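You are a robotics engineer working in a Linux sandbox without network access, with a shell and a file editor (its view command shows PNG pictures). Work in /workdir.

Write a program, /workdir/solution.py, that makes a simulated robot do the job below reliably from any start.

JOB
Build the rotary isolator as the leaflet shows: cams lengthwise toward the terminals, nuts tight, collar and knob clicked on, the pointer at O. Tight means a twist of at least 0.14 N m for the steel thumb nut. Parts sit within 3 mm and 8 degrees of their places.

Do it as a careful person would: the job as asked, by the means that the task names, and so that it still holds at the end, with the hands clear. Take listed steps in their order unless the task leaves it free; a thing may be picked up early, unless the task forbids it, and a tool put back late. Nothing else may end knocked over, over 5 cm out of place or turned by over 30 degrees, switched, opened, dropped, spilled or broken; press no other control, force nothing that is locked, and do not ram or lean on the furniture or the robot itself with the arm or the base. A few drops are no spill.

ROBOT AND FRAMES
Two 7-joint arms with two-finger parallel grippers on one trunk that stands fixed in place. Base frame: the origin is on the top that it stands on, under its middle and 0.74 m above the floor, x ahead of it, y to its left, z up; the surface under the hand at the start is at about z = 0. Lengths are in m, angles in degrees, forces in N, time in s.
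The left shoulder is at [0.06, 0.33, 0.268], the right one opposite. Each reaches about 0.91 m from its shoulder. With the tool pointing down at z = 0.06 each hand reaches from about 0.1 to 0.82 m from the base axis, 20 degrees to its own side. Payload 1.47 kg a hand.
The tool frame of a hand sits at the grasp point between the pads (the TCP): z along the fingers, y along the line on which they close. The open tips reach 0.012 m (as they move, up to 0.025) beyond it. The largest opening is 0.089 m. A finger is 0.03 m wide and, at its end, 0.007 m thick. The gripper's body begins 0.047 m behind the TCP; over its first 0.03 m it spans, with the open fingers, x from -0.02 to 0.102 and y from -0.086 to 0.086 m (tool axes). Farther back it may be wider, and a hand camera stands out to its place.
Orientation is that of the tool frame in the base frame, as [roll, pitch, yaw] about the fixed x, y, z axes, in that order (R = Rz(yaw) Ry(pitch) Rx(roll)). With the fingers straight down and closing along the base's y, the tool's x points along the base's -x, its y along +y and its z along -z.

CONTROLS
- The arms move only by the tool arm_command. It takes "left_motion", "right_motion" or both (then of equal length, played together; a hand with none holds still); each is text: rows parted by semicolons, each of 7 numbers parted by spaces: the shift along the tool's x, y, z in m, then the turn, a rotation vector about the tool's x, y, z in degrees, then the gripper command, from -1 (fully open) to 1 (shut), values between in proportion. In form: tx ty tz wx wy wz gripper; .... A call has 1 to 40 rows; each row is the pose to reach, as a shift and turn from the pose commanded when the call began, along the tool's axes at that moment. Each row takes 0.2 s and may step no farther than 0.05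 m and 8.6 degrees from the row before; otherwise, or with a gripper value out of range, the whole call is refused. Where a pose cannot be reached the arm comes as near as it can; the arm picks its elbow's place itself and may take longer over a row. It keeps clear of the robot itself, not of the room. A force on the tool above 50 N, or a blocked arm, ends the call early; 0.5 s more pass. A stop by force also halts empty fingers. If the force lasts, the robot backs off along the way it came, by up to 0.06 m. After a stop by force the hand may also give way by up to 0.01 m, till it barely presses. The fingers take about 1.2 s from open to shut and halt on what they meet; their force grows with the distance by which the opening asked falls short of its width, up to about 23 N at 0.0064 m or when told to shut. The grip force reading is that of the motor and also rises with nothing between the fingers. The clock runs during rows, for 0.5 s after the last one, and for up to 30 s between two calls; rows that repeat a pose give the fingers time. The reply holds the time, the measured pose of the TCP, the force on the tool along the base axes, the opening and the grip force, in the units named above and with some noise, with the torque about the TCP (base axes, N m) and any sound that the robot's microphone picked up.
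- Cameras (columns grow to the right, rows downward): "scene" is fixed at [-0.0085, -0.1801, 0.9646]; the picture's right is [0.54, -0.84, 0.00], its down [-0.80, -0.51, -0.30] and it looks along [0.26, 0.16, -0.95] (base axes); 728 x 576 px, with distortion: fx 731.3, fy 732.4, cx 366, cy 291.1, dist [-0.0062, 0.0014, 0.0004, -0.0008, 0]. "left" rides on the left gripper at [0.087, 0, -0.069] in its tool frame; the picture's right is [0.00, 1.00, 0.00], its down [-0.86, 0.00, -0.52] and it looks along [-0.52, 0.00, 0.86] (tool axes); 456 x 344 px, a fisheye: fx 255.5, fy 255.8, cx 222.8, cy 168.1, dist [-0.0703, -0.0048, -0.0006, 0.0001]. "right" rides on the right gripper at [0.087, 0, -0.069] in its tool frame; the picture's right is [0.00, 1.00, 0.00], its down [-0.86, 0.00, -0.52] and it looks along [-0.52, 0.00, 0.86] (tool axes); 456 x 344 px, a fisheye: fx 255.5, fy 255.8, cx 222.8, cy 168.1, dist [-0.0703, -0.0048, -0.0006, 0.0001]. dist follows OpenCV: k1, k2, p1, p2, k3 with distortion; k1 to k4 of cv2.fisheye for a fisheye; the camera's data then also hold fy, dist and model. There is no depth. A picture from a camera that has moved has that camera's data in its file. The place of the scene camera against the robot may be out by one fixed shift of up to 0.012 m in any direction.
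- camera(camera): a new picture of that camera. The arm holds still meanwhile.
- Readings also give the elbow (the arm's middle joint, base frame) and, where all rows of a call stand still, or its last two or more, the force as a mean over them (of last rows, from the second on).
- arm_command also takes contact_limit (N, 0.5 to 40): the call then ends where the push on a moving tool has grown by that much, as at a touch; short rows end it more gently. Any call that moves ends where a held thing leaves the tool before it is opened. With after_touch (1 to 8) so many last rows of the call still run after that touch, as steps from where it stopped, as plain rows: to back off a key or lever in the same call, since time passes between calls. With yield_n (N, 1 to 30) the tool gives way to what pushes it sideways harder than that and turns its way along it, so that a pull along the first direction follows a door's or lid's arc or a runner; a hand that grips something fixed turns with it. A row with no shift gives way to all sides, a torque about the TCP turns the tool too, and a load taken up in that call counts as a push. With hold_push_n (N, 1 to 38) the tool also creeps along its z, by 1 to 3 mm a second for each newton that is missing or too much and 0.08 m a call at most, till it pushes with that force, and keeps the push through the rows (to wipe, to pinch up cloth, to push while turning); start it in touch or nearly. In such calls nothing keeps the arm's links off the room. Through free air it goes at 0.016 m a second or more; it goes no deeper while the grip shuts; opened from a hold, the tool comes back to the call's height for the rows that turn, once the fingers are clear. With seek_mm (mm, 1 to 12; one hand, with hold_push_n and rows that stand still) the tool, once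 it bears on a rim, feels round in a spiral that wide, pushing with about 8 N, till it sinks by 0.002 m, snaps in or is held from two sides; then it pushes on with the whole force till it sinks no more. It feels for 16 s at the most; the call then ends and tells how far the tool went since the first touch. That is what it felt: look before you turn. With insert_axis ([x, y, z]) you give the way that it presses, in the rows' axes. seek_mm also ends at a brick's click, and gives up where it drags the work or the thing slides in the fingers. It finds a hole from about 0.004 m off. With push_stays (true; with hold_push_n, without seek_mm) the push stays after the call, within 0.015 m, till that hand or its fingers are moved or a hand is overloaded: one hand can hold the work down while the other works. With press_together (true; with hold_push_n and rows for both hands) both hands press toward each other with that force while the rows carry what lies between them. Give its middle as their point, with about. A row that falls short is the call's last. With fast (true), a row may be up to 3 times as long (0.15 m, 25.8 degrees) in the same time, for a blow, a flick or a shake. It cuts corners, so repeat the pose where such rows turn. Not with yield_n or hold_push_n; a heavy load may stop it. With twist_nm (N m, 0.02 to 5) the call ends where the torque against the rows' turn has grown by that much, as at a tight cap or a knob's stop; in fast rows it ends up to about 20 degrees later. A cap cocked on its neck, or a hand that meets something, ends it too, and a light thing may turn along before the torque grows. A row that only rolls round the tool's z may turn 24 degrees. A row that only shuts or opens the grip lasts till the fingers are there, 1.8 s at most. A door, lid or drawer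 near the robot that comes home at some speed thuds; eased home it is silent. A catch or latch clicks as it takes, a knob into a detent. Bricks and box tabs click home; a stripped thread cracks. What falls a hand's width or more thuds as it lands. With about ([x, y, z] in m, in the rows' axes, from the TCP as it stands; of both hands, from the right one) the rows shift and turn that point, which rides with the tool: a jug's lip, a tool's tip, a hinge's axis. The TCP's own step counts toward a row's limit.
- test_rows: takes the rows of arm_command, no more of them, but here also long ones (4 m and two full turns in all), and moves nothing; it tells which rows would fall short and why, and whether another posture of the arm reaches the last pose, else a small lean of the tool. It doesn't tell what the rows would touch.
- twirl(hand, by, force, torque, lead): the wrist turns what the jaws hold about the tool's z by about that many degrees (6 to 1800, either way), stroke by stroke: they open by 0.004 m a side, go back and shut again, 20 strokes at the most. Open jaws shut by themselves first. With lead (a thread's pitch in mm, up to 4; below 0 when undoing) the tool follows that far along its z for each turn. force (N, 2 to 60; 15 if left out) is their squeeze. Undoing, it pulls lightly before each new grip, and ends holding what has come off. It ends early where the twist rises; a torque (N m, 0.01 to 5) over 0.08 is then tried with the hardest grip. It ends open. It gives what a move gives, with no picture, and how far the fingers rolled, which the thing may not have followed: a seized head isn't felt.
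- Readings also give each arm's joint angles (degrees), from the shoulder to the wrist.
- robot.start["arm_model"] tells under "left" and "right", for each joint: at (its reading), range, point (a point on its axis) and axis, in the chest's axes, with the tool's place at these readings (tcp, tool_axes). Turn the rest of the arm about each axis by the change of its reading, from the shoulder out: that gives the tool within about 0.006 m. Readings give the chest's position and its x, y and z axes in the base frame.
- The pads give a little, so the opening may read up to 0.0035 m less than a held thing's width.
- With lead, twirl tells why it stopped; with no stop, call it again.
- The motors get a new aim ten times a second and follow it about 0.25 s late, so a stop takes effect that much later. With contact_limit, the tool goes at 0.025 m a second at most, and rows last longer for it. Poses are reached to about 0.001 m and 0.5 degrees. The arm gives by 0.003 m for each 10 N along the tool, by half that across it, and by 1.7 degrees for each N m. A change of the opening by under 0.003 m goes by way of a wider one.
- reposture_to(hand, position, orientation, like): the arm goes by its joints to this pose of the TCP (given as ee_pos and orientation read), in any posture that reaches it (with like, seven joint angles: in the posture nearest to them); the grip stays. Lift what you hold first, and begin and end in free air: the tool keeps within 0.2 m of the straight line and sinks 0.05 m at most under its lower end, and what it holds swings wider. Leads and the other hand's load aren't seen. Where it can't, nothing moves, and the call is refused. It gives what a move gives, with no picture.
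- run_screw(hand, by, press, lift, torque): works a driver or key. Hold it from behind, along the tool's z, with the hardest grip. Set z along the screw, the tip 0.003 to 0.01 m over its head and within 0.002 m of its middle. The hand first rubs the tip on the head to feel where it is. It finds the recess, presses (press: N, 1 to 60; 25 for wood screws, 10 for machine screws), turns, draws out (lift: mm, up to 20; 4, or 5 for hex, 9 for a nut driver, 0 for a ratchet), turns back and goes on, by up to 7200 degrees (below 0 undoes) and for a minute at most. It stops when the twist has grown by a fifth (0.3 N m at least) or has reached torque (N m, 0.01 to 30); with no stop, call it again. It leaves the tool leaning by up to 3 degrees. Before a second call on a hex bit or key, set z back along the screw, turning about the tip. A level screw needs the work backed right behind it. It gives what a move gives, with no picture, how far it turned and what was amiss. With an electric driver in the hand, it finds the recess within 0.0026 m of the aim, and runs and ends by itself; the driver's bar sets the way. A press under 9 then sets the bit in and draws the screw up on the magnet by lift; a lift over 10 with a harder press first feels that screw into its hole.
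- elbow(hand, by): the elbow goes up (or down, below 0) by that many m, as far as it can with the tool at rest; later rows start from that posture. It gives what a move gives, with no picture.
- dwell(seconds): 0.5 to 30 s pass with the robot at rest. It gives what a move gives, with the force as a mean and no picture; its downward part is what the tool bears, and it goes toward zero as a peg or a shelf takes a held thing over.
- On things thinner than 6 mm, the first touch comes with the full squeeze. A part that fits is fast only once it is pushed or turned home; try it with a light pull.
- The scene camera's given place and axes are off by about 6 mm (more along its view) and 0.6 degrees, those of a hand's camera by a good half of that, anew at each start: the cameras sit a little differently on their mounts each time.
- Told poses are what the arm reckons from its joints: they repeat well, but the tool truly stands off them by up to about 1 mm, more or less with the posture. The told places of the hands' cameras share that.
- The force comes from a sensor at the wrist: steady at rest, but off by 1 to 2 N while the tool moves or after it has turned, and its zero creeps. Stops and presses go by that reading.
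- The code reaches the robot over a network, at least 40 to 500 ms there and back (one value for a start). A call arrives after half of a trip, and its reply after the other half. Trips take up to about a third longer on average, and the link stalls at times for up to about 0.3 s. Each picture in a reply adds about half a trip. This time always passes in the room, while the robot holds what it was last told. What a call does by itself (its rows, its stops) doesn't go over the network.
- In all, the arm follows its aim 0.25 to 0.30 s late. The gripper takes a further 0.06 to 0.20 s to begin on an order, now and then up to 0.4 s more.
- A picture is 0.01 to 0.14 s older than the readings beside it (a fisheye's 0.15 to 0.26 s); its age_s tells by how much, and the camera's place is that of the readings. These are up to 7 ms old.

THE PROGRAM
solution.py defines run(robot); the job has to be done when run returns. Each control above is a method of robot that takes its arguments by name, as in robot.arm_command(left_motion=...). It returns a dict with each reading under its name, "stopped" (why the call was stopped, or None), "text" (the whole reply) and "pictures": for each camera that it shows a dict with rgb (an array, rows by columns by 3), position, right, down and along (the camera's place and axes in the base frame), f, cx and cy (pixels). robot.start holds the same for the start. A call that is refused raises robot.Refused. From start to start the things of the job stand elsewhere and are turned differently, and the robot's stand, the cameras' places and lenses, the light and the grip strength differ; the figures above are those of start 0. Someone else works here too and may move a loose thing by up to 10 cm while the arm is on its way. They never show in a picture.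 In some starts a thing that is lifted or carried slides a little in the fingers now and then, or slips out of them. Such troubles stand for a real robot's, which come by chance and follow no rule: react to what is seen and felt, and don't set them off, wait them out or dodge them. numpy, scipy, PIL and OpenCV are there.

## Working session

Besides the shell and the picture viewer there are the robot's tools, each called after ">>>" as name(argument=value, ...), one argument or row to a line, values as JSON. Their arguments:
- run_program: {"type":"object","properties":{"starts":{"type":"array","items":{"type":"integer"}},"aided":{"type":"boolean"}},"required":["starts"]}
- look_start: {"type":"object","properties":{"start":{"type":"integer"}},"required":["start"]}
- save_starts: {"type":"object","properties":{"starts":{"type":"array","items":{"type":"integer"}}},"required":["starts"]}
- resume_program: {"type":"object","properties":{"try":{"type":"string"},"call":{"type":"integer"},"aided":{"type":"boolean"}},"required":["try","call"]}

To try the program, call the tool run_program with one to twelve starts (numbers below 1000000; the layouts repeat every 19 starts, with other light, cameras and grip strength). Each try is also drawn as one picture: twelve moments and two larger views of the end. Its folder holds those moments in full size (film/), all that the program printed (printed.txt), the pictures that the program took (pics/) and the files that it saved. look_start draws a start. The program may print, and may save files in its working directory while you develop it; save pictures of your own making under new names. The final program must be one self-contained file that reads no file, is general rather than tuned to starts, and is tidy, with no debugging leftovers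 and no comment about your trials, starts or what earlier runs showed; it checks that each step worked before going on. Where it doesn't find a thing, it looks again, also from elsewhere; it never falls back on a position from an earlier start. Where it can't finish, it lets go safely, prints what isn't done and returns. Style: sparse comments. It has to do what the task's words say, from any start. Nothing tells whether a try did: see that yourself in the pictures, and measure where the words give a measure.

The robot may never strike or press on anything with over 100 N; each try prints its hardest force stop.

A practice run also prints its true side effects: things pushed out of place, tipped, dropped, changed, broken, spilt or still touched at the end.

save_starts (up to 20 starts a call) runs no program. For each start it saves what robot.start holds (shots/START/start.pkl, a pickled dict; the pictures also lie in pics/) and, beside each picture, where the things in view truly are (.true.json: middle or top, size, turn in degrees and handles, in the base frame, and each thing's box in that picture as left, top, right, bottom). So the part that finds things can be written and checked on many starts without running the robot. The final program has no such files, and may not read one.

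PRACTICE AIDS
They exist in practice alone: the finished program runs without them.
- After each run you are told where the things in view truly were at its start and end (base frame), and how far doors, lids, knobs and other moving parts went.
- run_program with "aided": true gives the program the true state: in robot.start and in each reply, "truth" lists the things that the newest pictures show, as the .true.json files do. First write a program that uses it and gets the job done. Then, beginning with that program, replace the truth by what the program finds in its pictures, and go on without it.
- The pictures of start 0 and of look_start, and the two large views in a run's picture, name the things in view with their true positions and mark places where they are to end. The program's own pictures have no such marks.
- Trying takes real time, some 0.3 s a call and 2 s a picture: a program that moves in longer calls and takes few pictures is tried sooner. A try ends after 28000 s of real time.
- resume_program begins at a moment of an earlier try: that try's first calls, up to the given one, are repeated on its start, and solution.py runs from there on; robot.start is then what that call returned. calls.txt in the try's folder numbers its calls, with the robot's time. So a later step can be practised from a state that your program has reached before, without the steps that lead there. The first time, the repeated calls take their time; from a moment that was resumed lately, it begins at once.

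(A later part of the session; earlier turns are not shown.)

```bash
cd /workdir/dev; cat a_head.py b_shapes.py c_view.py d_parts.py
```

```text
"""Builds the rotary isolator, finding the parts with the hand cameras.

Lengths are in metres and angles in degrees unless a name or comment says otherwise.
A part's pose is (x, y, z of its underside, yaw, roll, pitch).
"""
import re
from collections import namedtuple
from functools import cached_property
from itertools import product

import cv2
import numpy as np
from scipy.spatial import cKDTree
from scipy.spatial.transform import Rotation

MM = 0.001
UP = np.array([0.0, 0.0, 1.0])


def wrap(angle, period=360.0):
    return (angle + period / 2) % period - period / 2


def unit(angle):
    return np.array([np.cos(np.radians(angle)), np.sin(np.radians(angle)), 0.0])


def bearing(vector):
    return np.degrees(np.arctan2(vector[1], vector[0]))


def distance(a, b):
    return float(np.hypot(a[0] - b[0], a[1] - b[1]))


def turn(yaw, roll=0.0, pitch=0.0):
    return Rotation.from_euler("xyz", [roll, pitch, yaw], degrees=True).as_matrix()


def pose_of(point, spin):
    roll, pitch, yaw = Rotation.from_matrix(spin).as_euler("xyz", degrees=True)
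    return np.array([*point, yaw, roll, pitch])


def tilt_of(spin):
    return np.degrees(np.arccos(np.clip(spin[2, 2], -1, 1)))


def placed(points, pose):
    return points @ turn(*pose[3:]).T + pose[:3]


def finger_reach(gap):
    """How far the fingertips stand beyond the TCP: they swing forward as they close."""
    return np.sqrt(0.055 ** 2 - (gap / 2 - 0.009) ** 2) - 0.0299


# ---------------------------------------------------------------- shapes (drawn in mm)

def oval(width, length=None, at=(0, 0)):
    a = np.linspace(0, 2 * np.pi, 48, endpoint=False)
    return np.c_[width / 2 * np.cos(a), (length or width) / 2 * np.sin(a)] + at


def mirrored(quarter):
    q = np.array(quarter, float)
    return np.vstack([q, q[::-1] * [-1, 1], -q, q[::-1] * [1, -1]])


def box(width, length):
    return mirrored([(width / 2, length / 2)])


def along(loop, step):
    """Evenly spaced points on a closed outline, and its direction at each."""
    closed = np.vstack([loop, loop[:1]])
    run = np.r_[0, np.cumsum(np.linalg.norm(np.diff(closed, axis=0), axis=1))]
    count = max(12, 4 * int(run[-1] / step / 4))
    s = (np.arange(count) + 0.5) / count * run[-1]
    points = np.c_[np.interp(s, run, closed[:, 0]), np.interp(s, run, closed[:, 1])]
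    side = np.diff(closed, axis=0)[np.searchsorted(run, s) - 1]
    return points, side / np.linalg.norm(side, axis=1, keepdims=True)


class Slab:
    """An outline with holes, extruded between two heights; `edges` names those that show."""
    GRAIN, HALF = 0.25 * MM, 300

    def __init__(self, outline, foot, top, holes=(), edges="top foot"):
        self.loops = [np.array(loop, float) * MM for loop in (outline, *holes)]
        self.foot, self.top, self.edges = foot * MM, top * MM, edges
        mask = np.zeros((2 * self.HALF + 1,) * 2, np.uint8)
        cv2.fillPoly(mask, [np.int32(16 * (loop / self.GRAIN + self.HALF)) for loop in self.loops], 1, shift=4)
        self.depth = self.GRAIN * (cv2.distanceTransform(mask, cv2.DIST_L2, 5)
                                   - cv2.distanceTransform(1 - mask, cv2.DIST_L2, 5))

    def inside(self, points):
        """How far points lie inside the outline; negative outside."""
        cell = np.clip(np.rint(points[..., :2] / self.GRAIN).astype(int) + self.HALF, 0, 2 * self.HALF)
        return self.depth[cell[..., 1], cell[..., 0]]

    def contains(self, points, by=0.0):
        return (self.inside(points) > by) & (points[..., 2] > self.foot + by) & (points[..., 2] < self.top - by)

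    def hides(self, points, eye):
        low = np.maximum(points[:, 2] + 0.5 * MM, self.foot)
        levels = low[:, None] + np.linspace(0, 1, 24) * (self.top - low)[:, None]
        ray = eye - points
        crossings = points[:, None] + ((levels - points[:, 2:]) / ray[:, 2:])[..., None] * ray[:, None]
        return (low < self.top) & (self.inside(crossings).max(axis=1) > 0.5 * MM)


class Shape:
    """Stacked slabs. `period` is the turn that leaves the first one the same, 0 if it is round.

    `marks` are painted spots that tell its way round, with the colour weights that pick them out.
    """

    def __init__(self, slabs, period, marks=None):
        self.slabs, self.face, self.period, self.marks = slabs, slabs[0], period, marks
        self.height = max(slab.top for slab in slabs)
        self.radius = max(np.linalg.norm(slab.loops[0], axis=1).max() for slab in slabs)
        rims = [(loop, slab.top) for slab in slabs if "top" in slab.edges for loop in slab.loops]
        tops = len(rims)
        rims += [(slab.loops[0], slab.foot) for slab in slabs if "foot" in slab.edges]
        traced = [(*along(loop, max(0.8 * MM, self.radius / 40)), z) for loop, z in rims]
        self.points = np.vstack([np.c_[p, np.full(len(p), z)] for p, _, z in traced])
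        self.tangents = np.vstack([np.c_[t, np.zeros(len(t))] for _, t, _ in traced])
        self.worth = np.concatenate([np.full(len(p), 1 if i < tops else 0.4) for i, (p, _, _) in enumerate(traced)])
        self.hull = np.vstack([np.c_[p, np.full(len(p), slab.top)]
                               for slab in slabs for p in along(slab.loops[0], 3 * MM)[:1]])
        self.skin = np.vstack([np.c_[p, np.full(len(p), z)] for slab in slabs for p in along(slab.loops[0], 2 * MM)[:1]
                               for z in np.linspace(slab.foot, slab.top, int((slab.top - slab.foot) / (2 * MM)) + 2)])
        grid = np.mgrid[-1:1:45j, -1:1:45j].reshape(2, -1).T * self.radius
        grid = grid[self.face.inside(grid) > 1.4 * MM]
        self.face_points = np.c_[grid, np.full(len(grid), self.face.top)]

    def covers(self, points, pose, margin):
        local = (points - pose[:3]) @ turn(*pose[3:])
        return (self.face.inside(local) > -margin) | (np.linalg.norm(local[..., :2], axis=-1) < 16 * MM)

    def hides(self, points, pose, eye):
        back = turn(*pose[3:])
        points, eye = (points - pose[:3]) @ back, (eye - pose[:3]) @ back
        return np.any([slab.hides(points, eye) for slab in self.slabs], axis=0)


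# ---------------------------------------------------------------- pictures

def lookup(image, pixels):
    column, row = (np.clip(np.int32(pixels[..., i] + 0.5), 0, image.shape[1 - i] - 1) for i in (0, 1))
    return image[row, column]


def camera_on_tool(picture, tool_at, tool_axes):
    """The given place (m) and rotation vector (rad) of a hand's camera in its tool frame."""
    axes = tool_axes.T @ np.array([picture["right"], picture["down"], picture["along"]], float).T
    return np.r_[(picture["position"] - tool_at) @ tool_axes, Rotation.from_matrix(axes).as_rotvec()]


class View:
    """A hand camera's picture; `mount` is where the camera sits on the tool."""

    def __init__(self, picture, tool_at, tool_axes, gap, mount):
        self.lens = picture
        self.tool_at, self.tool_axes, self.gap = tool_at, tool_axes, gap
        self.rgb = cv2.GaussianBlur(np.float32(picture["rgb"]), (0, 0), 0.6)
        self.remount(mount)
        hues = chroma(self.rgb[::4, ::4]).reshape(-1, 2)
        hues = hues[(np.abs(hues[:, 1]) < 0.3) & (self.rgb[::4, ::4, 1].ravel() > 40)]
        self.mat = np.median(hues[hues[:, 0] > np.percentile(hues[:, 0], 90) - 0.08], axis=0)

    def foreign(self, colours):
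        """0 for the colour of the mat, 1 for any other."""
        away = np.linalg.norm((chroma(colours) - self.mat) * [1, 0.35], axis=-1)
        return np.clip((away - 0.06) / 0.07, 0, 1)

    def remount(self, mount):
        self.eye = self.tool_at + self.tool_axes @ mount[:3]
        self.axes = self.tool_axes @ Rotation.from_rotvec(mount[3:]).as_matrix()

    def project(self, points):
        q = (points - self.eye) @ self.axes
        off_axis = np.hypot(q[..., 0], q[..., 1]) + 1e-12
        angle = np.minimum(np.arctan2(off_axis, q[..., 2]), 1.5)
        scale = angle * np.polyval([*self.lens["dist"][3::-1], 1], angle ** 2) / off_axis
        return np.stack([self.lens["cx"] + self.lens["f"] * scale * q[..., 0],
                         self.lens["cy"] + self.lens["fy"] * scale * q[..., 1]], axis=-1)

    def ground(self):
        """Where each pixel's ray meets the mat."""
        rows, columns = np.indices(self.rgb.shape[:2])
        x, y = (columns - self.lens["cx"]) / self.lens["f"], (rows - self.lens["cy"]) / self.lens["fy"]
        radius, angles = np.hypot(x, y) + 1e-9, np.linspace(0, 1.3, 100)
        angle = np.interp(radius, angles * np.polyval([*self.lens["dist"][3::-1], 1], angles ** 2), angles)
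        rays = np.dstack([x, y, radius / np.tan(angle)]) @ self.axes.T
        return self.eye - rays * self.eye[2] / np.minimum(rays[..., 2:], -0.01)

    def sample(self, pixels):
        grid = np.float32(pixels).reshape(len(pixels), -1, 2)
        colours = cv2.remap(self.rgb, grid, None, cv2.INTER_CUBIC, borderMode=cv2.BORDER_REPLICATE)
        return colours.reshape(*pixels.shape[:-1], 3)

    def shows(self, points):
        """Which points lie in the picture and are not behind the hand itself."""
        pixels = self.project(points)
        rows, columns = self.rgb.shape[:2]
        seen = ((pixels > 4) & (pixels < [columns - 5, rows - 5])).all(axis=-1)
        seen &= np.hypot(pixels[..., 0] - self.lens["cx"], pixels[..., 1] - self.lens["cy"]) < 0.87 * self.lens["f"]
        p = (points - self.tool_at) @ self.tool_axes
        eye = (self.eye - self.tool_at) @ self.tool_axes
        tip, pad = finger_reach(self.gap), self.gap / 2
        blocks = [((-0.045, -0.1, -0.2), (0.045, 0.1, -0.042))]
        for half, near, far, end in ((0.0165, 0.0003, 0.009, 0.001), (0.0165, 0.0003, 0.015, -0.008),
                                     (0.018, -0.002, 0.021, -0.037), (0.018, 0.0, 0.045, -0.048)):
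            blocks += [((-half, pad + near, -0.1), (half, pad + far, tip + end)),
                       ((-half, -pad - far, -0.1), (half, -pad - near, tip + end))]
        step = 1 / (p - eye + 1e-12)
        for low, high in blocks:
            a, b = (low - eye) * step, (high - eye) * step
            enter, leave = np.minimum(a, b).max(axis=-1), np.maximum(a, b).min(axis=-1)
            seen &= ~((enter < leave) & (enter < 1) & (leave > 0))
        return seen

    def visible(self, shape, pose, points, others=()):
        world = placed(points, pose)
        seen = self.shows(world)
        for blocker, where in ((shape, pose), *others):
            seen &= ~blocker.hides(world, where, self.eye)
        return seen

    def edges(self, points, tangents, reach):
        """The strongest colour step within `reach` pixels across each edge point."""
        pixels = self.project(points)
        side = self.project(points + 0.1 * MM * tangents) - pixels
        side /= np.linalg.norm(side, axis=1, keepdims=True) + 1e-12
        across = side[:, ::-1] * [1, -1]
        s = np.arange(-reach - 1, reach + 1.01, 0.25)
        line = pixels[:, None] + s[:, None] * across[:, None]
        profile = sum(self.sample(line + k * side[:, None]) for k in (-1, 0, 1)) / 3
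        steps = profile[:, 4:] - profile[:, :-4]
        steps = np.hypot(np.linalg.norm(steps, axis=2), steps @ [-1.0, 2.0, -1.0])
        steps /= np.sqrt(np.maximum(profile[:, 2:-2].mean(axis=2), 0) / 100 + 0.1)
        s = s[3:-3]
        before, here, after = steps[:, :-2], steps[:, 1:-1], steps[:, 2:]
        peaks = here * ((here >= before) & (here > after)) * np.exp(-0.5 * (s / reach) ** 2)
        row, best = np.arange(len(points)), peaks.argmax(axis=1)
        a, b, c = before[row, best], here[row, best], after[row, best]
        offset = s[best] + 0.25 * np.clip(0.5 * (a - c) / np.minimum(a - 2 * b + c, -1e-6), -1, 1)
        weight = np.clip((b - 4) / 12, 0, 1) * (peaks[row, best] > 0)
        return pixels + offset[:, None] * across, across, weight


def fit(shape, views, pose, slack, reaches=(4, 2.5, 1.5), others=(), mount=None):
    """Moves a pose (and a camera mount, in place) till the shape's edges lie on those seen.

    `slack` is how far each of the pose's six numbers is expected to be off; 0 holds it.
    Returns the pose and the share of its visible edges that were found.
    """
    slack = np.array([*slack, *([5 * MM] * 3 + [0.01] * 3 if mount is not None else [])], float)
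    if not (shape.period or shape.marks):
        slack[3] = 0
    start = np.array([*pose, *(mount if mount is not None else [])], float)
    free = np.flatnonzero(slack)
    found = []

    def unpack(change):
        state = start.copy()
        state[free] += change * slack[free]
        if mount is not None:
            for view in views:
                view.remount(state[6:])
        return state

    def misses(change):
        at = unpack(change)[:6]
        return np.concatenate([((view.project(placed(shape.points[seen], at)) - target) * across).sum(axis=1)
                               for view, seen, target, across, _ in found])

    change = np.zeros(len(free))
    for reach in reaches:
        at, found = unpack(change)[:6], []
        for view in views:
            seen = view.visible(shape, at, shape.points, others)
            if seen.sum() >= 8:
                tangents = shape.tangents[seen] @ turn(*at[3:]).T
                found.append((view, seen, *view.edges(placed(shape.points[seen], at), tangents, reach)))
        if not found:
            return start[:6], 0.0
        worth = np.concatenate([shape.worth[seen] for _, seen, *_ in found])
        strength = np.concatenate([entry[4] for entry in found])
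        for _ in range(4):
            miss = misses(change)
            slope = np.array([(misses(change + 1e-4 * e) - miss) / 1e-4 for e in np.eye(len(free))]).T
            w = worth * strength / (1 + (miss / (0.3 * reach)) ** 2) ** 2
            change -= np.linalg.solve(slope.T @ (slope * w[:, None]) + np.eye(len(free)), slope.T @ (w * miss) + change)
    hits = np.exp(-0.5 * (misses(change) / 0.6) ** 2) * np.minimum(1, 2 * strength)
    state = unpack(change)
    if mount is not None:
        mount[:] = state[6:]
    return state[:6], float(hits @ worth / max(worth.sum(), 0.25 * shape.worth.sum()))


# ---------------------------------------------------------------- the kit

STUD_SPAN = 38
SPINDLE_FOOT = 4 * MM
CROSS = mirrored([(46.8, 5), (42.7, 9.3), (27, 13), (27, 24), (24, 27)])
STUD_HOLES = [oval(6, at=(x, 0)) for x in (-STUD_SPAN, STUD_SPAN)]
STUDS = [Slab(oval(8, at=(x, 0)), 20, 79, edges="") for x in (-STUD_SPAN, STUD_SPAN)]

BASE = Shape([Slab(box(129, 83.5), 0, 3.5, edges="top"), Slab(CROSS, 3.5, 20, [oval(21)]), *STUDS], 180)
STAND = Shape([Slab(box(36, 36), 0, 21.5)], 90)
SPINDLE = Shape([Slab(box(7.7, 7.7), 0, 84)], 90)
LYING_SPINDLE = Shape([Slab(box(84, 7.7), 0, 7.7)], 180)
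SPINDLE_IN_STAND = Shape([STAND.face, Slab(box(7.7, 7.7), 21.5, 88, edges="top")], 90)
CAM = Shape([Slab(oval(18.5, 27), 0, 14.3, [box(7.7, 7.7)])], 180)
WAFER = Shape([Slab(CROSS, 0, 14, [oval(30.7), *STUD_HOLES])], 180)
PLATE = Shape([Slab(CROSS, 0, 8, [oval(16.2), *STUD_HOLES], edges="top")], 180)
BUSH = Shape([Slab(oval(22), 8, 15, [oval(11.3)], edges="top"), Slab(oval(16), 0, 8, [oval(11.3)], edges="")], 0)
NUT = Shape([Slab(oval(22.2), 4.5, 14, [oval(5.3)], edges="top"), Slab(oval(13), 0, 4.5, [oval(5.3)], edges="")], 0)
COLLAR = Shape([Slab(mirrored([(26, 26.5), (24.5, 28)]), 0, 9.3, [oval(21.8)]),
                Slab(oval(50), 9.3, 21.3, [oval(44)], edges="top")], 180,
               marks=([(0, 23.5, 21.3), (23.5, 0, 21.3)], (-1, 0, 0)))
KNOB = Shape([Slab(oval(43), 0, 11.3),
              Slab([(6.6, -19.5), (6.6, 10.6), (0, 21), (-6.6, 10.6), (-6.6, -19.5)], 11.3, 30.8, edges="top"),
              Slab(box(7.7, 7.7), 0, 5, edges="")], 0,
             marks=([(-2, 11, 30.8), (2, 11, 30.8), (0, 15, 30.8)], (0, 0.5, 0.5)))

ANY, NEUTRAL = (-9, 9), (-0.35, 0.35)


class Kind:
    """A kind of part: its colour against the mat, and how it is gripped.

    A grip is (x, y, direction along the pads, width) on the part, in mm, with the tips `tips` mm
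    above its underside. The first grip is the one to fit it with; the others only serve to fetch it.
    """

    def __init__(self, name, shape, match, light=ANY, green=ANY, warm=NEUTRAL, patchy=9, tips=5, grips=()):
        self.name, self.shape, self.match = name, shape, match
        self.body = LYING_SPINDLE if shape is SPINDLE_IN_STAND else shape
        self.colour = np.array([light, green, warm, (0, patchy)])
        self.tips, self.grips = tips * MM, grips

    @cached_property
    def solid(self):
        return Solid(self.body)

    def has_hue(self, hues):
        low, high = (self.colour[1:3] if self.body is self.shape else np.array([ANY, NEUTRAL])).T
        return ((low - 0.1 < hues) & (hues < high + 0.1)).all(axis=-1)

    def has_colour(self, colour):
        return bool(((self.colour[:, 0] <= colour) & (colour <= self.colour[:, 1])).all())


CROSS_GRIPS = [(0, 0, 0, 54), (10, 0, 0, 54), (-10, 0, 0, 54), (0, 31, 90, 54), (0, -31, 90, 54)]
KINDS = {kind.name: kind for kind in (
    Kind("base", BASE, 0.6),
    Kind("spindle", SPINDLE_IN_STAND, 0.5, green=(-0.25, 0), warm=(0.4, 1), tips=50, grips=[(0, 0, 0, 8)]),
    Kind("cam", CAM, 0.72, light=(0.2, 9), grips=[(0, 0, 90, 18.5), (0, 0, 0, 27), (0, 0, 50, 23), (0, 0, 130, 23)]),
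    Kind("brown wafer", WAFER, 0.55, green=(-0.4, -0.08), warm=(0.4, 1.15), grips=CROSS_GRIPS),
    Kind("black wafer", WAFER, 0.55, light=(-9, -0.2), grips=CROSS_GRIPS),
    Kind("grey wafer", WAFER, 0.55, light=(-0.2, 9), grips=CROSS_GRIPS),
    Kind("top plate", PLATE, 0.6, patchy=0.25, tips=2, grips=CROSS_GRIPS),
    Kind("bush", BUSH, 0.72, green=(-0.12, 0.5), warm=(0.35, 2.5), tips=8.5, grips=[(0, 0, 0, 22)]),
    Kind("nut", NUT, 0.72, patchy=0.2, grips=[(0, 0, 0, 22)]),
    Kind("collar", COLLAR, 0.45, green=(-0.35, 0.5), warm=(0.5, 9), tips=3, grips=[(0, 0, 0, 56), (0, 0, 90, 52)]),
    Kind("knob", KNOB, 0.45, green=(-9, -0.42), warm=(0.6, 9), tips=15, grips=[(0, -2, 90, 13)]))}
```

```bash
cd /workdir/dev; cat d_find.py d_tumble.py
```

```text
# ---------------------------------------------------------------- finding things

def chroma(colours):
    """Greenness and warmth, which shadows leave alone."""
    r, g, b = np.moveaxis(np.log(np.maximum(colours, 0) + 8), -1, 0)
    return np.stack([g - (r + b) / 2, r - b], axis=-1)


class Overhead:
    """A picture redrawn as seen from straight above."""
    STEP, LEVEL, HALF = 1.5 * MM, 13 * MM, 50

    def __init__(self, view, centre, reach):
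        self.view = view
        a = np.arange(-reach, reach, self.STEP)
        self.grid = np.stack(np.broadcast_arrays(centre[0] + a[:, None], centre[1] + a, self.LEVEL), axis=-1)
        self.seen = view.shows(self.grid)
        self.seen &= np.linalg.norm(self.grid - view.eye, axis=2) < 1.9 * view.eye[2]
        colours = view.sample(view.project(self.grid))
        self.foreign = np.float32(view.foreign(colours))
        layers = np.dstack([np.log(np.maximum(colours.mean(axis=2), 0) + 20), 0.7 * self.foreign])
        dx, dy = np.gradient(layers, axis=(0, 1))
        inner = cv2.erode(np.uint8(self.seen), np.ones((3, 3)))
        norm = inner / ((dx * dx + dy * dy).sum(axis=2) + 0.005)
        self.fields = cv2.GaussianBlur(np.float32(np.dstack([
            (dy * dy - dx * dx).sum(axis=2) * norm, -2 * (dx * dy).sum(axis=2) * norm,
            (self.foreign - 0.5) * self.seen])), (0, 0), 0.7)

    def template(self, slab, yaw):
        half = int((np.linalg.norm(slab.loops[0], axis=1).max() + 10 * MM) / self.STEP)
        spin = turn(yaw)[:2, :2]
        depth = slab.inside(np.moveaxis(np.mgrid[-half:half + 1, -half:half + 1], 0, -1) * self.STEP @ spin)
        inner, outer = depth > MM, (depth < -4 * MM) & (depth > -9 * MM)
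        kernel = np.zeros((*depth.shape, 3), np.float32)
        kernel[..., 2] = 0.5 * (inner / inner.sum() - outer / outer.sum())
        points, sides = (np.vstack(v) @ spin.T for v in zip(*(along(loop, MM) for loop in slab.loops)))
        doubled = np.c_[sides[:, 0] ** 2 - sides[:, 1] ** 2, 2 * sides[:, 0] * sides[:, 1], np.zeros(len(sides))]
        np.add.at(kernel, tuple(np.rint(points / self.STEP).astype(int).T + half), 0.7 * doubled / len(points))
        return kernel, half

    def candidates(self, shape, least):
        """The likeliest poses of a shape that lies flat, and how well it matches there."""
        yaws = np.arange(0, shape.period, 10) if shape.period else [0]
        scores = []
        for yaw in yaws:
            kernel, half = self.template(shape.face, yaw)
            padded = cv2.copyMakeBorder(self.fields, half, half, half, half, cv2.BORDER_CONSTANT)
            scores.append(cv2.matchTemplate(padded, kernel, cv2.TM_CCORR))
        best, poses = np.max(scores, axis=0), []
        for _ in range(8):
            cell = np.unravel_index(best.argmax(), best.shape)
            if best[cell] < least:
                break
            ray = self.grid[cell] - self.view.eye
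            spot = self.view.eye + ray * (shape.face.top - self.view.eye[2]) / ray[2]
            poses.append((np.array([*spot[:2], 0, yaws[np.argmax([s[cell] for s in scores])], 0, 0]), best[cell]))
            best[np.linalg.norm(self.grid - self.grid[cell], axis=2) < shape.radius] = 0
        return poses


def tint(view, shape, pose):
    """The face's brightness, greenness, warmth and patchiness; NaN unless it lies in plain view on the mat."""
    face = shape.face_points[view.visible(shape, pose, shape.face_points)]
    ring = placed(np.c_[oval(2 * shape.radius + 14 * MM), np.zeros(48)], pose)
    ring = ring[view.shows(ring) & ~shape.hides(ring, pose, view.eye)]
    if len(face) < 10 or len(ring) < 16 or view.shows(placed(shape.points, pose)).mean() < 0.85:
        return np.full(4, np.nan)
    colours = view.sample(view.project(placed(face, pose)))
    colour = np.median(colours, axis=0)
    patchy = np.percentile(np.linalg.norm(chroma(colours) - chroma(colour), axis=1), 96)
    around = view.sample(view.project(ring))
    mat = around[view.foreign(around) < 0.5]
    if len(mat) < 0.45 * len(around):
        return np.full(4, np.nan)
    light = np.log((colour.mean() + 8) / (np.median(mat.mean(axis=1)) + 8))
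    return np.array([light, *(chroma(colour) - view.mat), patchy])


def mark_strength(view, shape, pose):
    marks, weights = shape.marks
    spots = placed(np.array(marks) * MM, pose)
    strength = np.log(view.sample(view.project(spots)).clip(0) + 8) @ weights
    return strength.mean() if view.shows(spots).all() else -9.0


FLAT = (5 * MM, 5 * MM, 0, 8, 0, 0)


def refine(view, shape, pose):
    """Fits a candidate; on glossy marked parts its outline may be that of the foot or of the top."""
    if not shape.marks:
        return fit(shape, [view], pose, FLAT)
    fits = []
    for drop in (0.0, 0.5 * shape.face.top, shape.face.top):
        spot = pose[:2] + (pose[:2] - view.eye[:2]) * drop / (view.eye[2] - shape.face.top)
        turned = [np.array([*spot, 0, pose[3] + by, 0, 0]) for by in range(0, 360, 90 if shape.period else 12)]
        fits += [fit(shape, [view], p, FLAT) for p in sorted(turned, key=lambda p: -mark_strength(view, shape, p))[:2]]
    return max(fits, key=lambda found: found[1] + 0.5 * mark_strength(view, shape, found[0]))


def fit_with_mount(shape, views, rough, mount):
    """Finds a shape and corrects the camera's mount; a shift of the mount shows as a miss that turns with the hand."""
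    singles = [max((fit(shape, [view], pose, FLAT) for pose, _ in Overhead(view, rough, 0.11).candidates(shape, -9)[:2]),
                   key=lambda found: found[1])[0] for view in views]
    design = np.vstack([np.c_[np.eye(2), -view.tool_axes[:2, :2]] for view in views])
    x, y, *shift = np.linalg.lstsq(design, np.concatenate([pose[:2] for pose in singles]), rcond=None)[0]
    mount[:2] += shift
    return fit(shape, views, [x, y, *rough[2:]], (0.01, 0.01, 0, 3, 0, 0), (8, 5, 3, 2, 1.5, 1.5), mount=mount)


class Thing:
    def __init__(self, kind, pose, quality):
        self.kind, self.shape, self.pose, self.quality = kind, kind.shape, pose, quality

    def overlaps(self, other):
        return any(a.shape.covers(b.pose[:3], a.pose, 5 * MM) for a, b in ((self, other), (other, self)))


def recognise(overhead, kinds):
    view, found = overhead.view, []
    for shape in dict.fromkeys(kind.shape for kind in kinds):
        alike = [kind for kind in kinds if kind.shape is shape]
        for rough, match in overhead.candidates(shape, alike[0].match):
            if any(kind.has_colour(tint(view, shape, rough)) for kind in alike):
                pose, score = refine(view, shape, rough)
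                colour = tint(view, shape, pose)
                found += [Thing(kind, pose, match + score) for kind in alike
                          if score > 0.42 and kind.has_colour(colour)]
    things = []
    for thing in sorted(found, key=lambda t: -t.quality - 20 * t.shape.radius * (t.shape.radius > 20 * MM)):
        if not any(thing.overlaps(other) for other in things):
            things.append(thing)
    return things


# The robot's own mast and the bracket at its foot.
MAST = np.vstack([np.mgrid[-0.1:0.071:0.01, -0.03:0.031:0.01, 0.12:0.13].reshape(3, -1).T,
                  np.c_[oval(0.05), np.full(48, 0.3)]])


class Bench:
    """What lies where: loose things, fixed ones, and where bare mat has been seen."""
    CELL = 4 * MM

    def __init__(self):
        self.loose, self.fixed = [], []
        self.last_place = {kind: np.array([0.3, 0.0, 0.0]) for kind in KINDS.values()}
        self.cells = np.moveaxis(np.mgrid[-0.12:0.72:self.CELL, -0.64:0.64:self.CELL, 0:1], 0, -1)[:, :, 0]
        self.bare = np.zeros(self.cells.shape[:2], bool)

    def scan(self, view, centre, reach, kinds):
        near = view.shows(self.cells) & (np.linalg.norm(self.cells - view.eye, axis=2) < 2.3 * view.eye[2])
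        self.bare |= near & (view.foreign(view.sample(view.project(self.cells))) < 0.3)
        self.loose = [thing for thing in self.loose if not self.has_gone(thing, view)]
        for new in recognise(Overhead(view, centre, reach), kinds):
            spot = new.pose[None, :3] + new.shape.face.top * UP
            if any(shape.covers(spot, pose, 0)[0] or shape.hides(spot, pose, view.eye)[0] for shape, pose in self.fixed):
                continue
            if all(old.kind is new.kind or old.quality < new.quality + 0.1 for old in self.loose if old.overlaps(new)):
                self.enter(new)

    @staticmethod
    def has_gone(thing, view):
        face = placed(thing.shape.face_points, thing.pose)
        plain = view.shows(face).all() and distance(thing.pose, view.eye) < 1.2 * view.eye[2]
        return plain and view.foreign(view.sample(view.project(face))).mean() < 0.25

    def vacate(self, shape, pose):
        self.bare |= shape.covers(self.cells, pose, 12 * MM)

    def best(self, kind):
        return max((thing for thing in self.loose if thing.kind is kind), key=lambda t: t.quality, default=None)

    def known(self):
        return self.fixed + [(thing.shape, thing.pose) for thing in self.loose]

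    def sketch(self, view):
        """The pixels that known things account for: all that they cover, and their edges."""
        areas, lines = np.zeros((2, *view.rgb.shape[:2]), np.uint8)
        for shape, pose in self.known():
            for slab in shape.slabs:
                loop = along(slab.loops[0], 4 * MM)[0]
                corners = np.vstack([np.c_[loop, np.full(len(loop), z)] for z in (slab.foot, slab.top)])
                outline = cv2.convexHull(np.int32(view.project(placed(corners, pose)) + 0.5))
                cv2.fillConvexPoly(areas, outline, 1)
                if slab.top - slab.foot > 50 * MM:
                    cv2.fillConvexPoly(lines, outline, 1)
            rims = shape.points[view.visible(shape, pose, shape.points, self.fixed)]
            for pixel in np.int32(view.project(placed(rims, pose)) + 0.5).tolist():
                cv2.circle(lines, pixel, 2, 1, -1)
        return cv2.dilate(areas, np.ones((7, 7))) > 0, lines > 0

    def was_bare(self, points):
        return lookup(self.bare, (points[..., 1::-1] - self.cells[0, 0, 1::-1]) / self.CELL)

    def enter(self, thing):
        """Notes a thing in place of whatever was thought to lie there."""
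        self.loose = [old for old in self.loose if not old.overlaps(thing)] + [thing]
        self.last_place[thing.kind] = thing.pose

    def obstacles(self, but=None):
        """Points on everything but one thing; whatever is unknown is taken to rise steeply from its rim."""
        known, unknown = self.known(), ~self.bare
        for shape, pose in known:
            unknown &= ~shape.covers(self.cells, pose, 12 * MM)
        inward = self.CELL * cv2.distanceTransform(np.uint8(unknown), cv2.DIST_L2, 3)
        # What stands at the back of the mat, like the leaflet, goes on rising right out to its sides.
        bulky = cv2.morphologyEx(np.uint8(unknown), cv2.MORPH_OPEN, np.ones((5, 31))) & (self.cells[..., 0] > 0.38)
        inward = np.maximum(inward, self.CELL * np.maximum.accumulate(bulky).cumsum(axis=0))
        rest = np.dstack([self.cells[..., :2], 5 * MM + 1.9 * inward])[(inward > 0) & (inward < 0.14)]
        hulls = [placed(shape.hull, pose) for shape, pose in known if not (but and pose is but.pose)]
        return np.vstack([MAST, rest, *hulls])


# ---------------------------------------------------------------- parts that have tumbled

def sphere(count):
    z, a = np.linspace(-1, 1, 2 * count + 1)[1::2], np.arange(count) * np.pi * (3 - np.sqrt(5))
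    return np.c_[np.sqrt(1 - z * z) * np.cos(a), np.sqrt(1 - z * z) * np.sin(a), z]


def some(rows, count):
    return rows[np.linspace(0, len(rows) - 1, count).astype(int)]


def posed(points, places, turns):
    return points @ turns.transpose(0, 2, 1) + places[:, None]


class Solid:
    """How a shape looks from every side: points on its edges and in its silhouette, measured from its middle."""
    SIDES = sphere(240)

    def __init__(self, shape):
        self.shape, self.middle = shape, shape.height / 2 * UP
        rims = np.vstack([np.c_[p, np.full(len(p), z), t, np.zeros(len(p))] for slab in shape.slabs
                          for loop in slab.loops for p, t in [along(loop, MM)] for z in (slab.foot, slab.top)])
        self.hull = rims[:, :3] - self.middle
        self.radius = np.linalg.norm(self.hull, axis=1).max()
        cloud = np.mgrid[-1:1:61j, -1:1:61j, -1:1:61j].reshape(3, -1).T * self.radius
        self.core = some(cloud[np.any([slab.contains(cloud + self.middle, MM) for slab in shape.slabs], axis=0)], 61)
        self.edges, self.patches, sizes = [], [], []
        for side in self.SIDES:
            edges = np.vstack([rims, self.flanks(side)])
            edges = edges[~self.march(edges[:, :3], side, 0.4 * MM)[1].any(axis=1)]
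            across = np.linalg.svd(side[None])[2][1:] * self.radius
            grid = np.mgrid[-1:1:34j, -1:1:34j].reshape(2, -1).T @ across + self.middle + side * self.radius
            steps, inside = self.march(grid, -side, 0)
            patch = steps[np.arange(len(grid)), inside.argmax(axis=1)][inside.any(axis=1)]
            self.edges.append(some(edges, 120) - [*self.middle, 0, 0, 0])
            self.patches.append(some(patch, 60) - self.middle)
            sizes.append((len(edges), len(patch)))
        self.edges, self.patches = np.float32(self.edges), np.float32(self.patches)
        self.sizes = sizes / np.mean(sizes, axis=0)
        self.area = np.mean(sizes, axis=0)[1] * (2 * self.radius / 33) ** 2

    def flanks(self, side):
        """The upright lines at which the slabs' walls turn out of sight."""
        lines = []
        for slab in self.shape.slabs:
            loop = slab.loops[0]
            facing = (np.roll(loop, -1, axis=0) - loop) @ [side[1], -side[0]] > 0
            step = MM / max(np.hypot(*side[:2]), 0.1)
            lines += [(*corner, z, *UP) for corner in loop[facing != np.roll(facing, 1)]
                      for z in np.arange(slab.foot + step / 2, slab.top, step)]
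        return np.reshape(lines, (-1, 6))

    def march(self, points, direction, depth):
        steps = points[:, None] + np.arange(MM, 2 * self.radius, 1.2 * MM)[:, None] * direction
        return steps, np.any([slab.contains(steps, depth) for slab in self.shape.slabs], axis=0)


class Clues:
    """What a picture tells of a missing part: how edges run, and which pixels speak for it (+1) or against (-1)."""

    def __init__(self, view, kind, bench):
        self.view, self.ground = view, view.ground()
        self.shown = view.shows(self.ground)
        foreign = np.float32(view.foreign(view.rgb))
        areas, lines = bench.sketch(view)
        self.unexplained = foreign * self.shown * ~areas
        new = kind.has_hue(chroma(view.rgb) - view.mat) & cv2.erode(np.uint8(bench.was_bare(self.ground)), np.ones((7, 7)))
        # Steel mirrors the mat, but darker.
        light, mat = view.rgb[..., 1], np.float32((1 - foreign) * self.shown)
        usual = cv2.blur(light * mat, (91, 91)) / (cv2.blur(mat, (91, 91)) + 1e-3)
        self.votes = np.float32(self.unexplained * new - mat * np.clip((light / (usual + 1) - 0.65) / 0.25, 0, 1))
        dy, dx = np.gradient(np.dstack([0.6 * np.log(view.rgb + 15), 0.35 * foreign]), axis=(0, 1))
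        tensor = np.float32(np.dstack([(dy * dy - dx * dx).sum(axis=2), -2 * (dx * dy).sum(axis=2),
                                       (dx * dx + dy * dy).sum(axis=2)]) * (self.shown & ~lines)[..., None])
        wide = cv2.GaussianBlur(tensor, (0, 0), 1.8)
        self.coarse = wide[..., :2] / (wide[..., 2:] + 0.0015)
        self.fine = tensor[..., :2] / (0.5 * tensor[..., 2:] + 0.8 * wide[..., 2:] + 0.002)

    def spots(self, solid, near):
        """Where something of about the right size and colour has turned up, likeliest first."""
        eye, found = self.view.eye, []
        blots = cv2.morphologyEx(np.uint8(self.votes > 0.6), cv2.MORPH_OPEN, np.ones((3, 3)))
        _, _, sizes, centres = cv2.connectedComponentsWithStats(blots)
        for pixels, ground in zip(sizes[1:, cv2.CC_STAT_AREA], lookup(self.ground, centres[1:])):
            spot = ground + (eye - ground) * 10 * MM / eye[2]
            share = pixels * (np.linalg.norm(spot - eye) / self.view.lens["f"]) ** 2 / solid.area
            if 0.15 < share < 3 and distance(spot, eye) < 1.3 * eye[2]:
                found.append((abs(np.log(share)) + 4 * distance(spot, near), spot))
        return [spot for _, spot in sorted(found, key=lambda entry: entry[0])]

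    def clutter(self, points):
        """How much of a margin round some points is neither mat nor anything known."""
        outside = np.ones(self.shown.shape, np.uint8)
        cv2.fillConvexPoly(outside, cv2.convexHull(np.int32(self.view.project(points))), 0)
        away = cv2.distanceTransform(outside, cv2.DIST_L2, 3)
        return self.unexplained[(away > 4) & (away < 12)].mean()

    def score(self, solid, places, turns, sharp):
        """How well each of many poses explains the picture."""
        side = (np.einsum("ni,nij->nj", self.view.eye - places, turns) @ solid.SIDES.T).argmax(axis=1)
        every = 1 if sharp else 4
        edges = solid.edges[:, ::every][side]
        pixels = self.view.project(posed(edges[..., :3], places, turns))
        a, b = np.moveaxis(self.view.project(posed(edges[..., :3] + MM * edges[..., 3:], places, turns)) - pixels, -1, 0)
        field = lookup(self.fine if sharp else self.coarse, pixels)
        agree = (field[..., 0] * (a * a - b * b) + field[..., 1] * 2 * a * b) / (a * a + b * b + 0.01)
        votes = lookup(self.votes, self.view.project(posed(solid.patches[:, ::every][side], places, turns)))
        return (agree.mean(axis=1) - 0.15) * solid.sizes[side, 0] + 0.4 * votes.mean(axis=1) * solid.sizes[side, 1]


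class Floor:
    """The heights of the known things round a spot, on which a part may have come to rest."""

    def __init__(self, bench, spot):
        self.corner = spot[:2] - 200 * MM
        cells = np.moveaxis(np.mgrid[0:400, 0:400, 0:1], 0, -1)[:, :, 0] * MM + [*self.corner, 0]
        heights = np.zeros((400, 400), np.float32)
        for shape, pose in bench.known():
            local = (cells - pose[:3]) @ turn(*pose[3:])
            for slab in shape.slabs:
                heights = np.maximum(heights, np.float32((slab.inside(local) > 0) * (pose[2] + slab.top)))
        self.heights, self.around = heights, cv2.dilate(heights, np.ones((7, 7)))

    def above(self, heights, points):
        return points[..., 2] - lookup(heights, (points[..., 1::-1] - self.corner[::-1]) / MM)

    def tops(self):
        cells = np.argwhere(self.heights[::3, ::3] > 0) * 3
        return np.c_[cells * MM + self.corner, self.heights[tuple(cells.T)]]

    def clear(self, places, eye):
        """Whether the line of sight to each place is free."""
        sight = places[:, None] + np.linspace(0.04, 0.45, 12)[:, None] * (eye - places)[:, None]
        return (self.above(self.heights, sight) > 0).mean(axis=1) > 0.9

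    def oddness(self, solid, places, turns):
        """A penalty for poses that sink into the mat or into things, or that float."""
        lowest = places[:, 2] + (turns[:, 2] @ solid.hull.T).min(axis=1)
        afloat = np.minimum(lowest, self.above(self.around, posed(some(solid.hull, 90), places, turns)).min(axis=1))
        sunk = (self.above(self.heights, posed(solid.core, places, turns)) < 0).mean(axis=1)
        return sunk + 60 * np.maximum(-lowest - 0.7 * MM, 0) + np.clip(30 * (afloat - 0.7 * MM), 0, 0.15)


def locate(solid, clues, floor, spot, spread):
    """Searches all places and attitudes near a spot; returns the best middle, turn and score."""
    random = np.random.default_rng(0)

    def rate(places, turns, sharp):
        seen = np.array([floor.clear(places, c.view.eye) & lookup(c.shown, c.view.project(places)) for c in clues])
        total = (seen * [clue.score(solid, places, turns, sharp) for clue in clues]).sum(axis=0)
        return total / np.maximum(seen.sum(axis=0), 2) - floor.oddness(solid, places, turns)

    # Attitudes in which the part lies low are tried more often.
    attitudes = Rotation.from_quat(random.normal(size=(40000, 4))).as_matrix()
    depths = -(attitudes[:, 2] @ solid.hull.T).min(axis=1)
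    odds = np.exp(-depths / (3 * MM))
    odds = 0.7 * odds / odds.sum() + 0.3 / len(odds)
    found = []
    for _ in range(int(8 + (spread / (10 * MM)) ** 2)):
        chosen = random.choice(len(odds), 8000, p=odds)
        turns, places = attitudes[chosen], np.c_[spot[:2] + random.uniform(-spread, spread, (8000, 2)), depths[chosen]]
        places[:, 2] += np.maximum(0, MM - floor.above(floor.heights, posed(solid.core, places, turns)).min(axis=1))
        found.append((places, turns, rate(places, turns, False)))
    places, turns, scores = (np.concatenate(column) for column in zip(*found))
    for keep, tries, stride, sharp in ([(1200, 8, 2.5, False)] * 4 + [(500, 12, 1.3, False)] * 4
                                       + [(250, 12, 1.0, True)] * 5 + [(25, 60, 0.6, True)] * 6):
        order = np.argsort(-scores)[:20000]
        cells = np.rint(np.c_[places / (0.3 * solid.radius), 3 * turns[:, :, 2]])[order]
        best = order[np.sort(np.unique(cells, axis=0, return_index=True)[1])[:keep]]
        steps = random.normal(size=(len(best), tries, 6)) * stride * MM * random.uniform(0.2, 1.2, (len(best), tries, 1))
        steps[:, 0] = 0
        nudges = Rotation.from_rotvec(steps[..., 3:].reshape(-1, 3) * 1.3 / solid.radius).as_matrix()
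        places = (places[best, None] + steps[..., :3]).reshape(-1, 3)
        turns = nudges @ np.repeat(turns[best], tries, axis=0)
        scores = rate(places, turns, sharp)
        best = scores.reshape(-1, tries).argmax(axis=1) + np.arange(len(best)) * tries
        places, turns, scores = places[best], turns[best], scores[best]
    return places[scores.argmax()], turns[scores.argmax()], scores.max()
```

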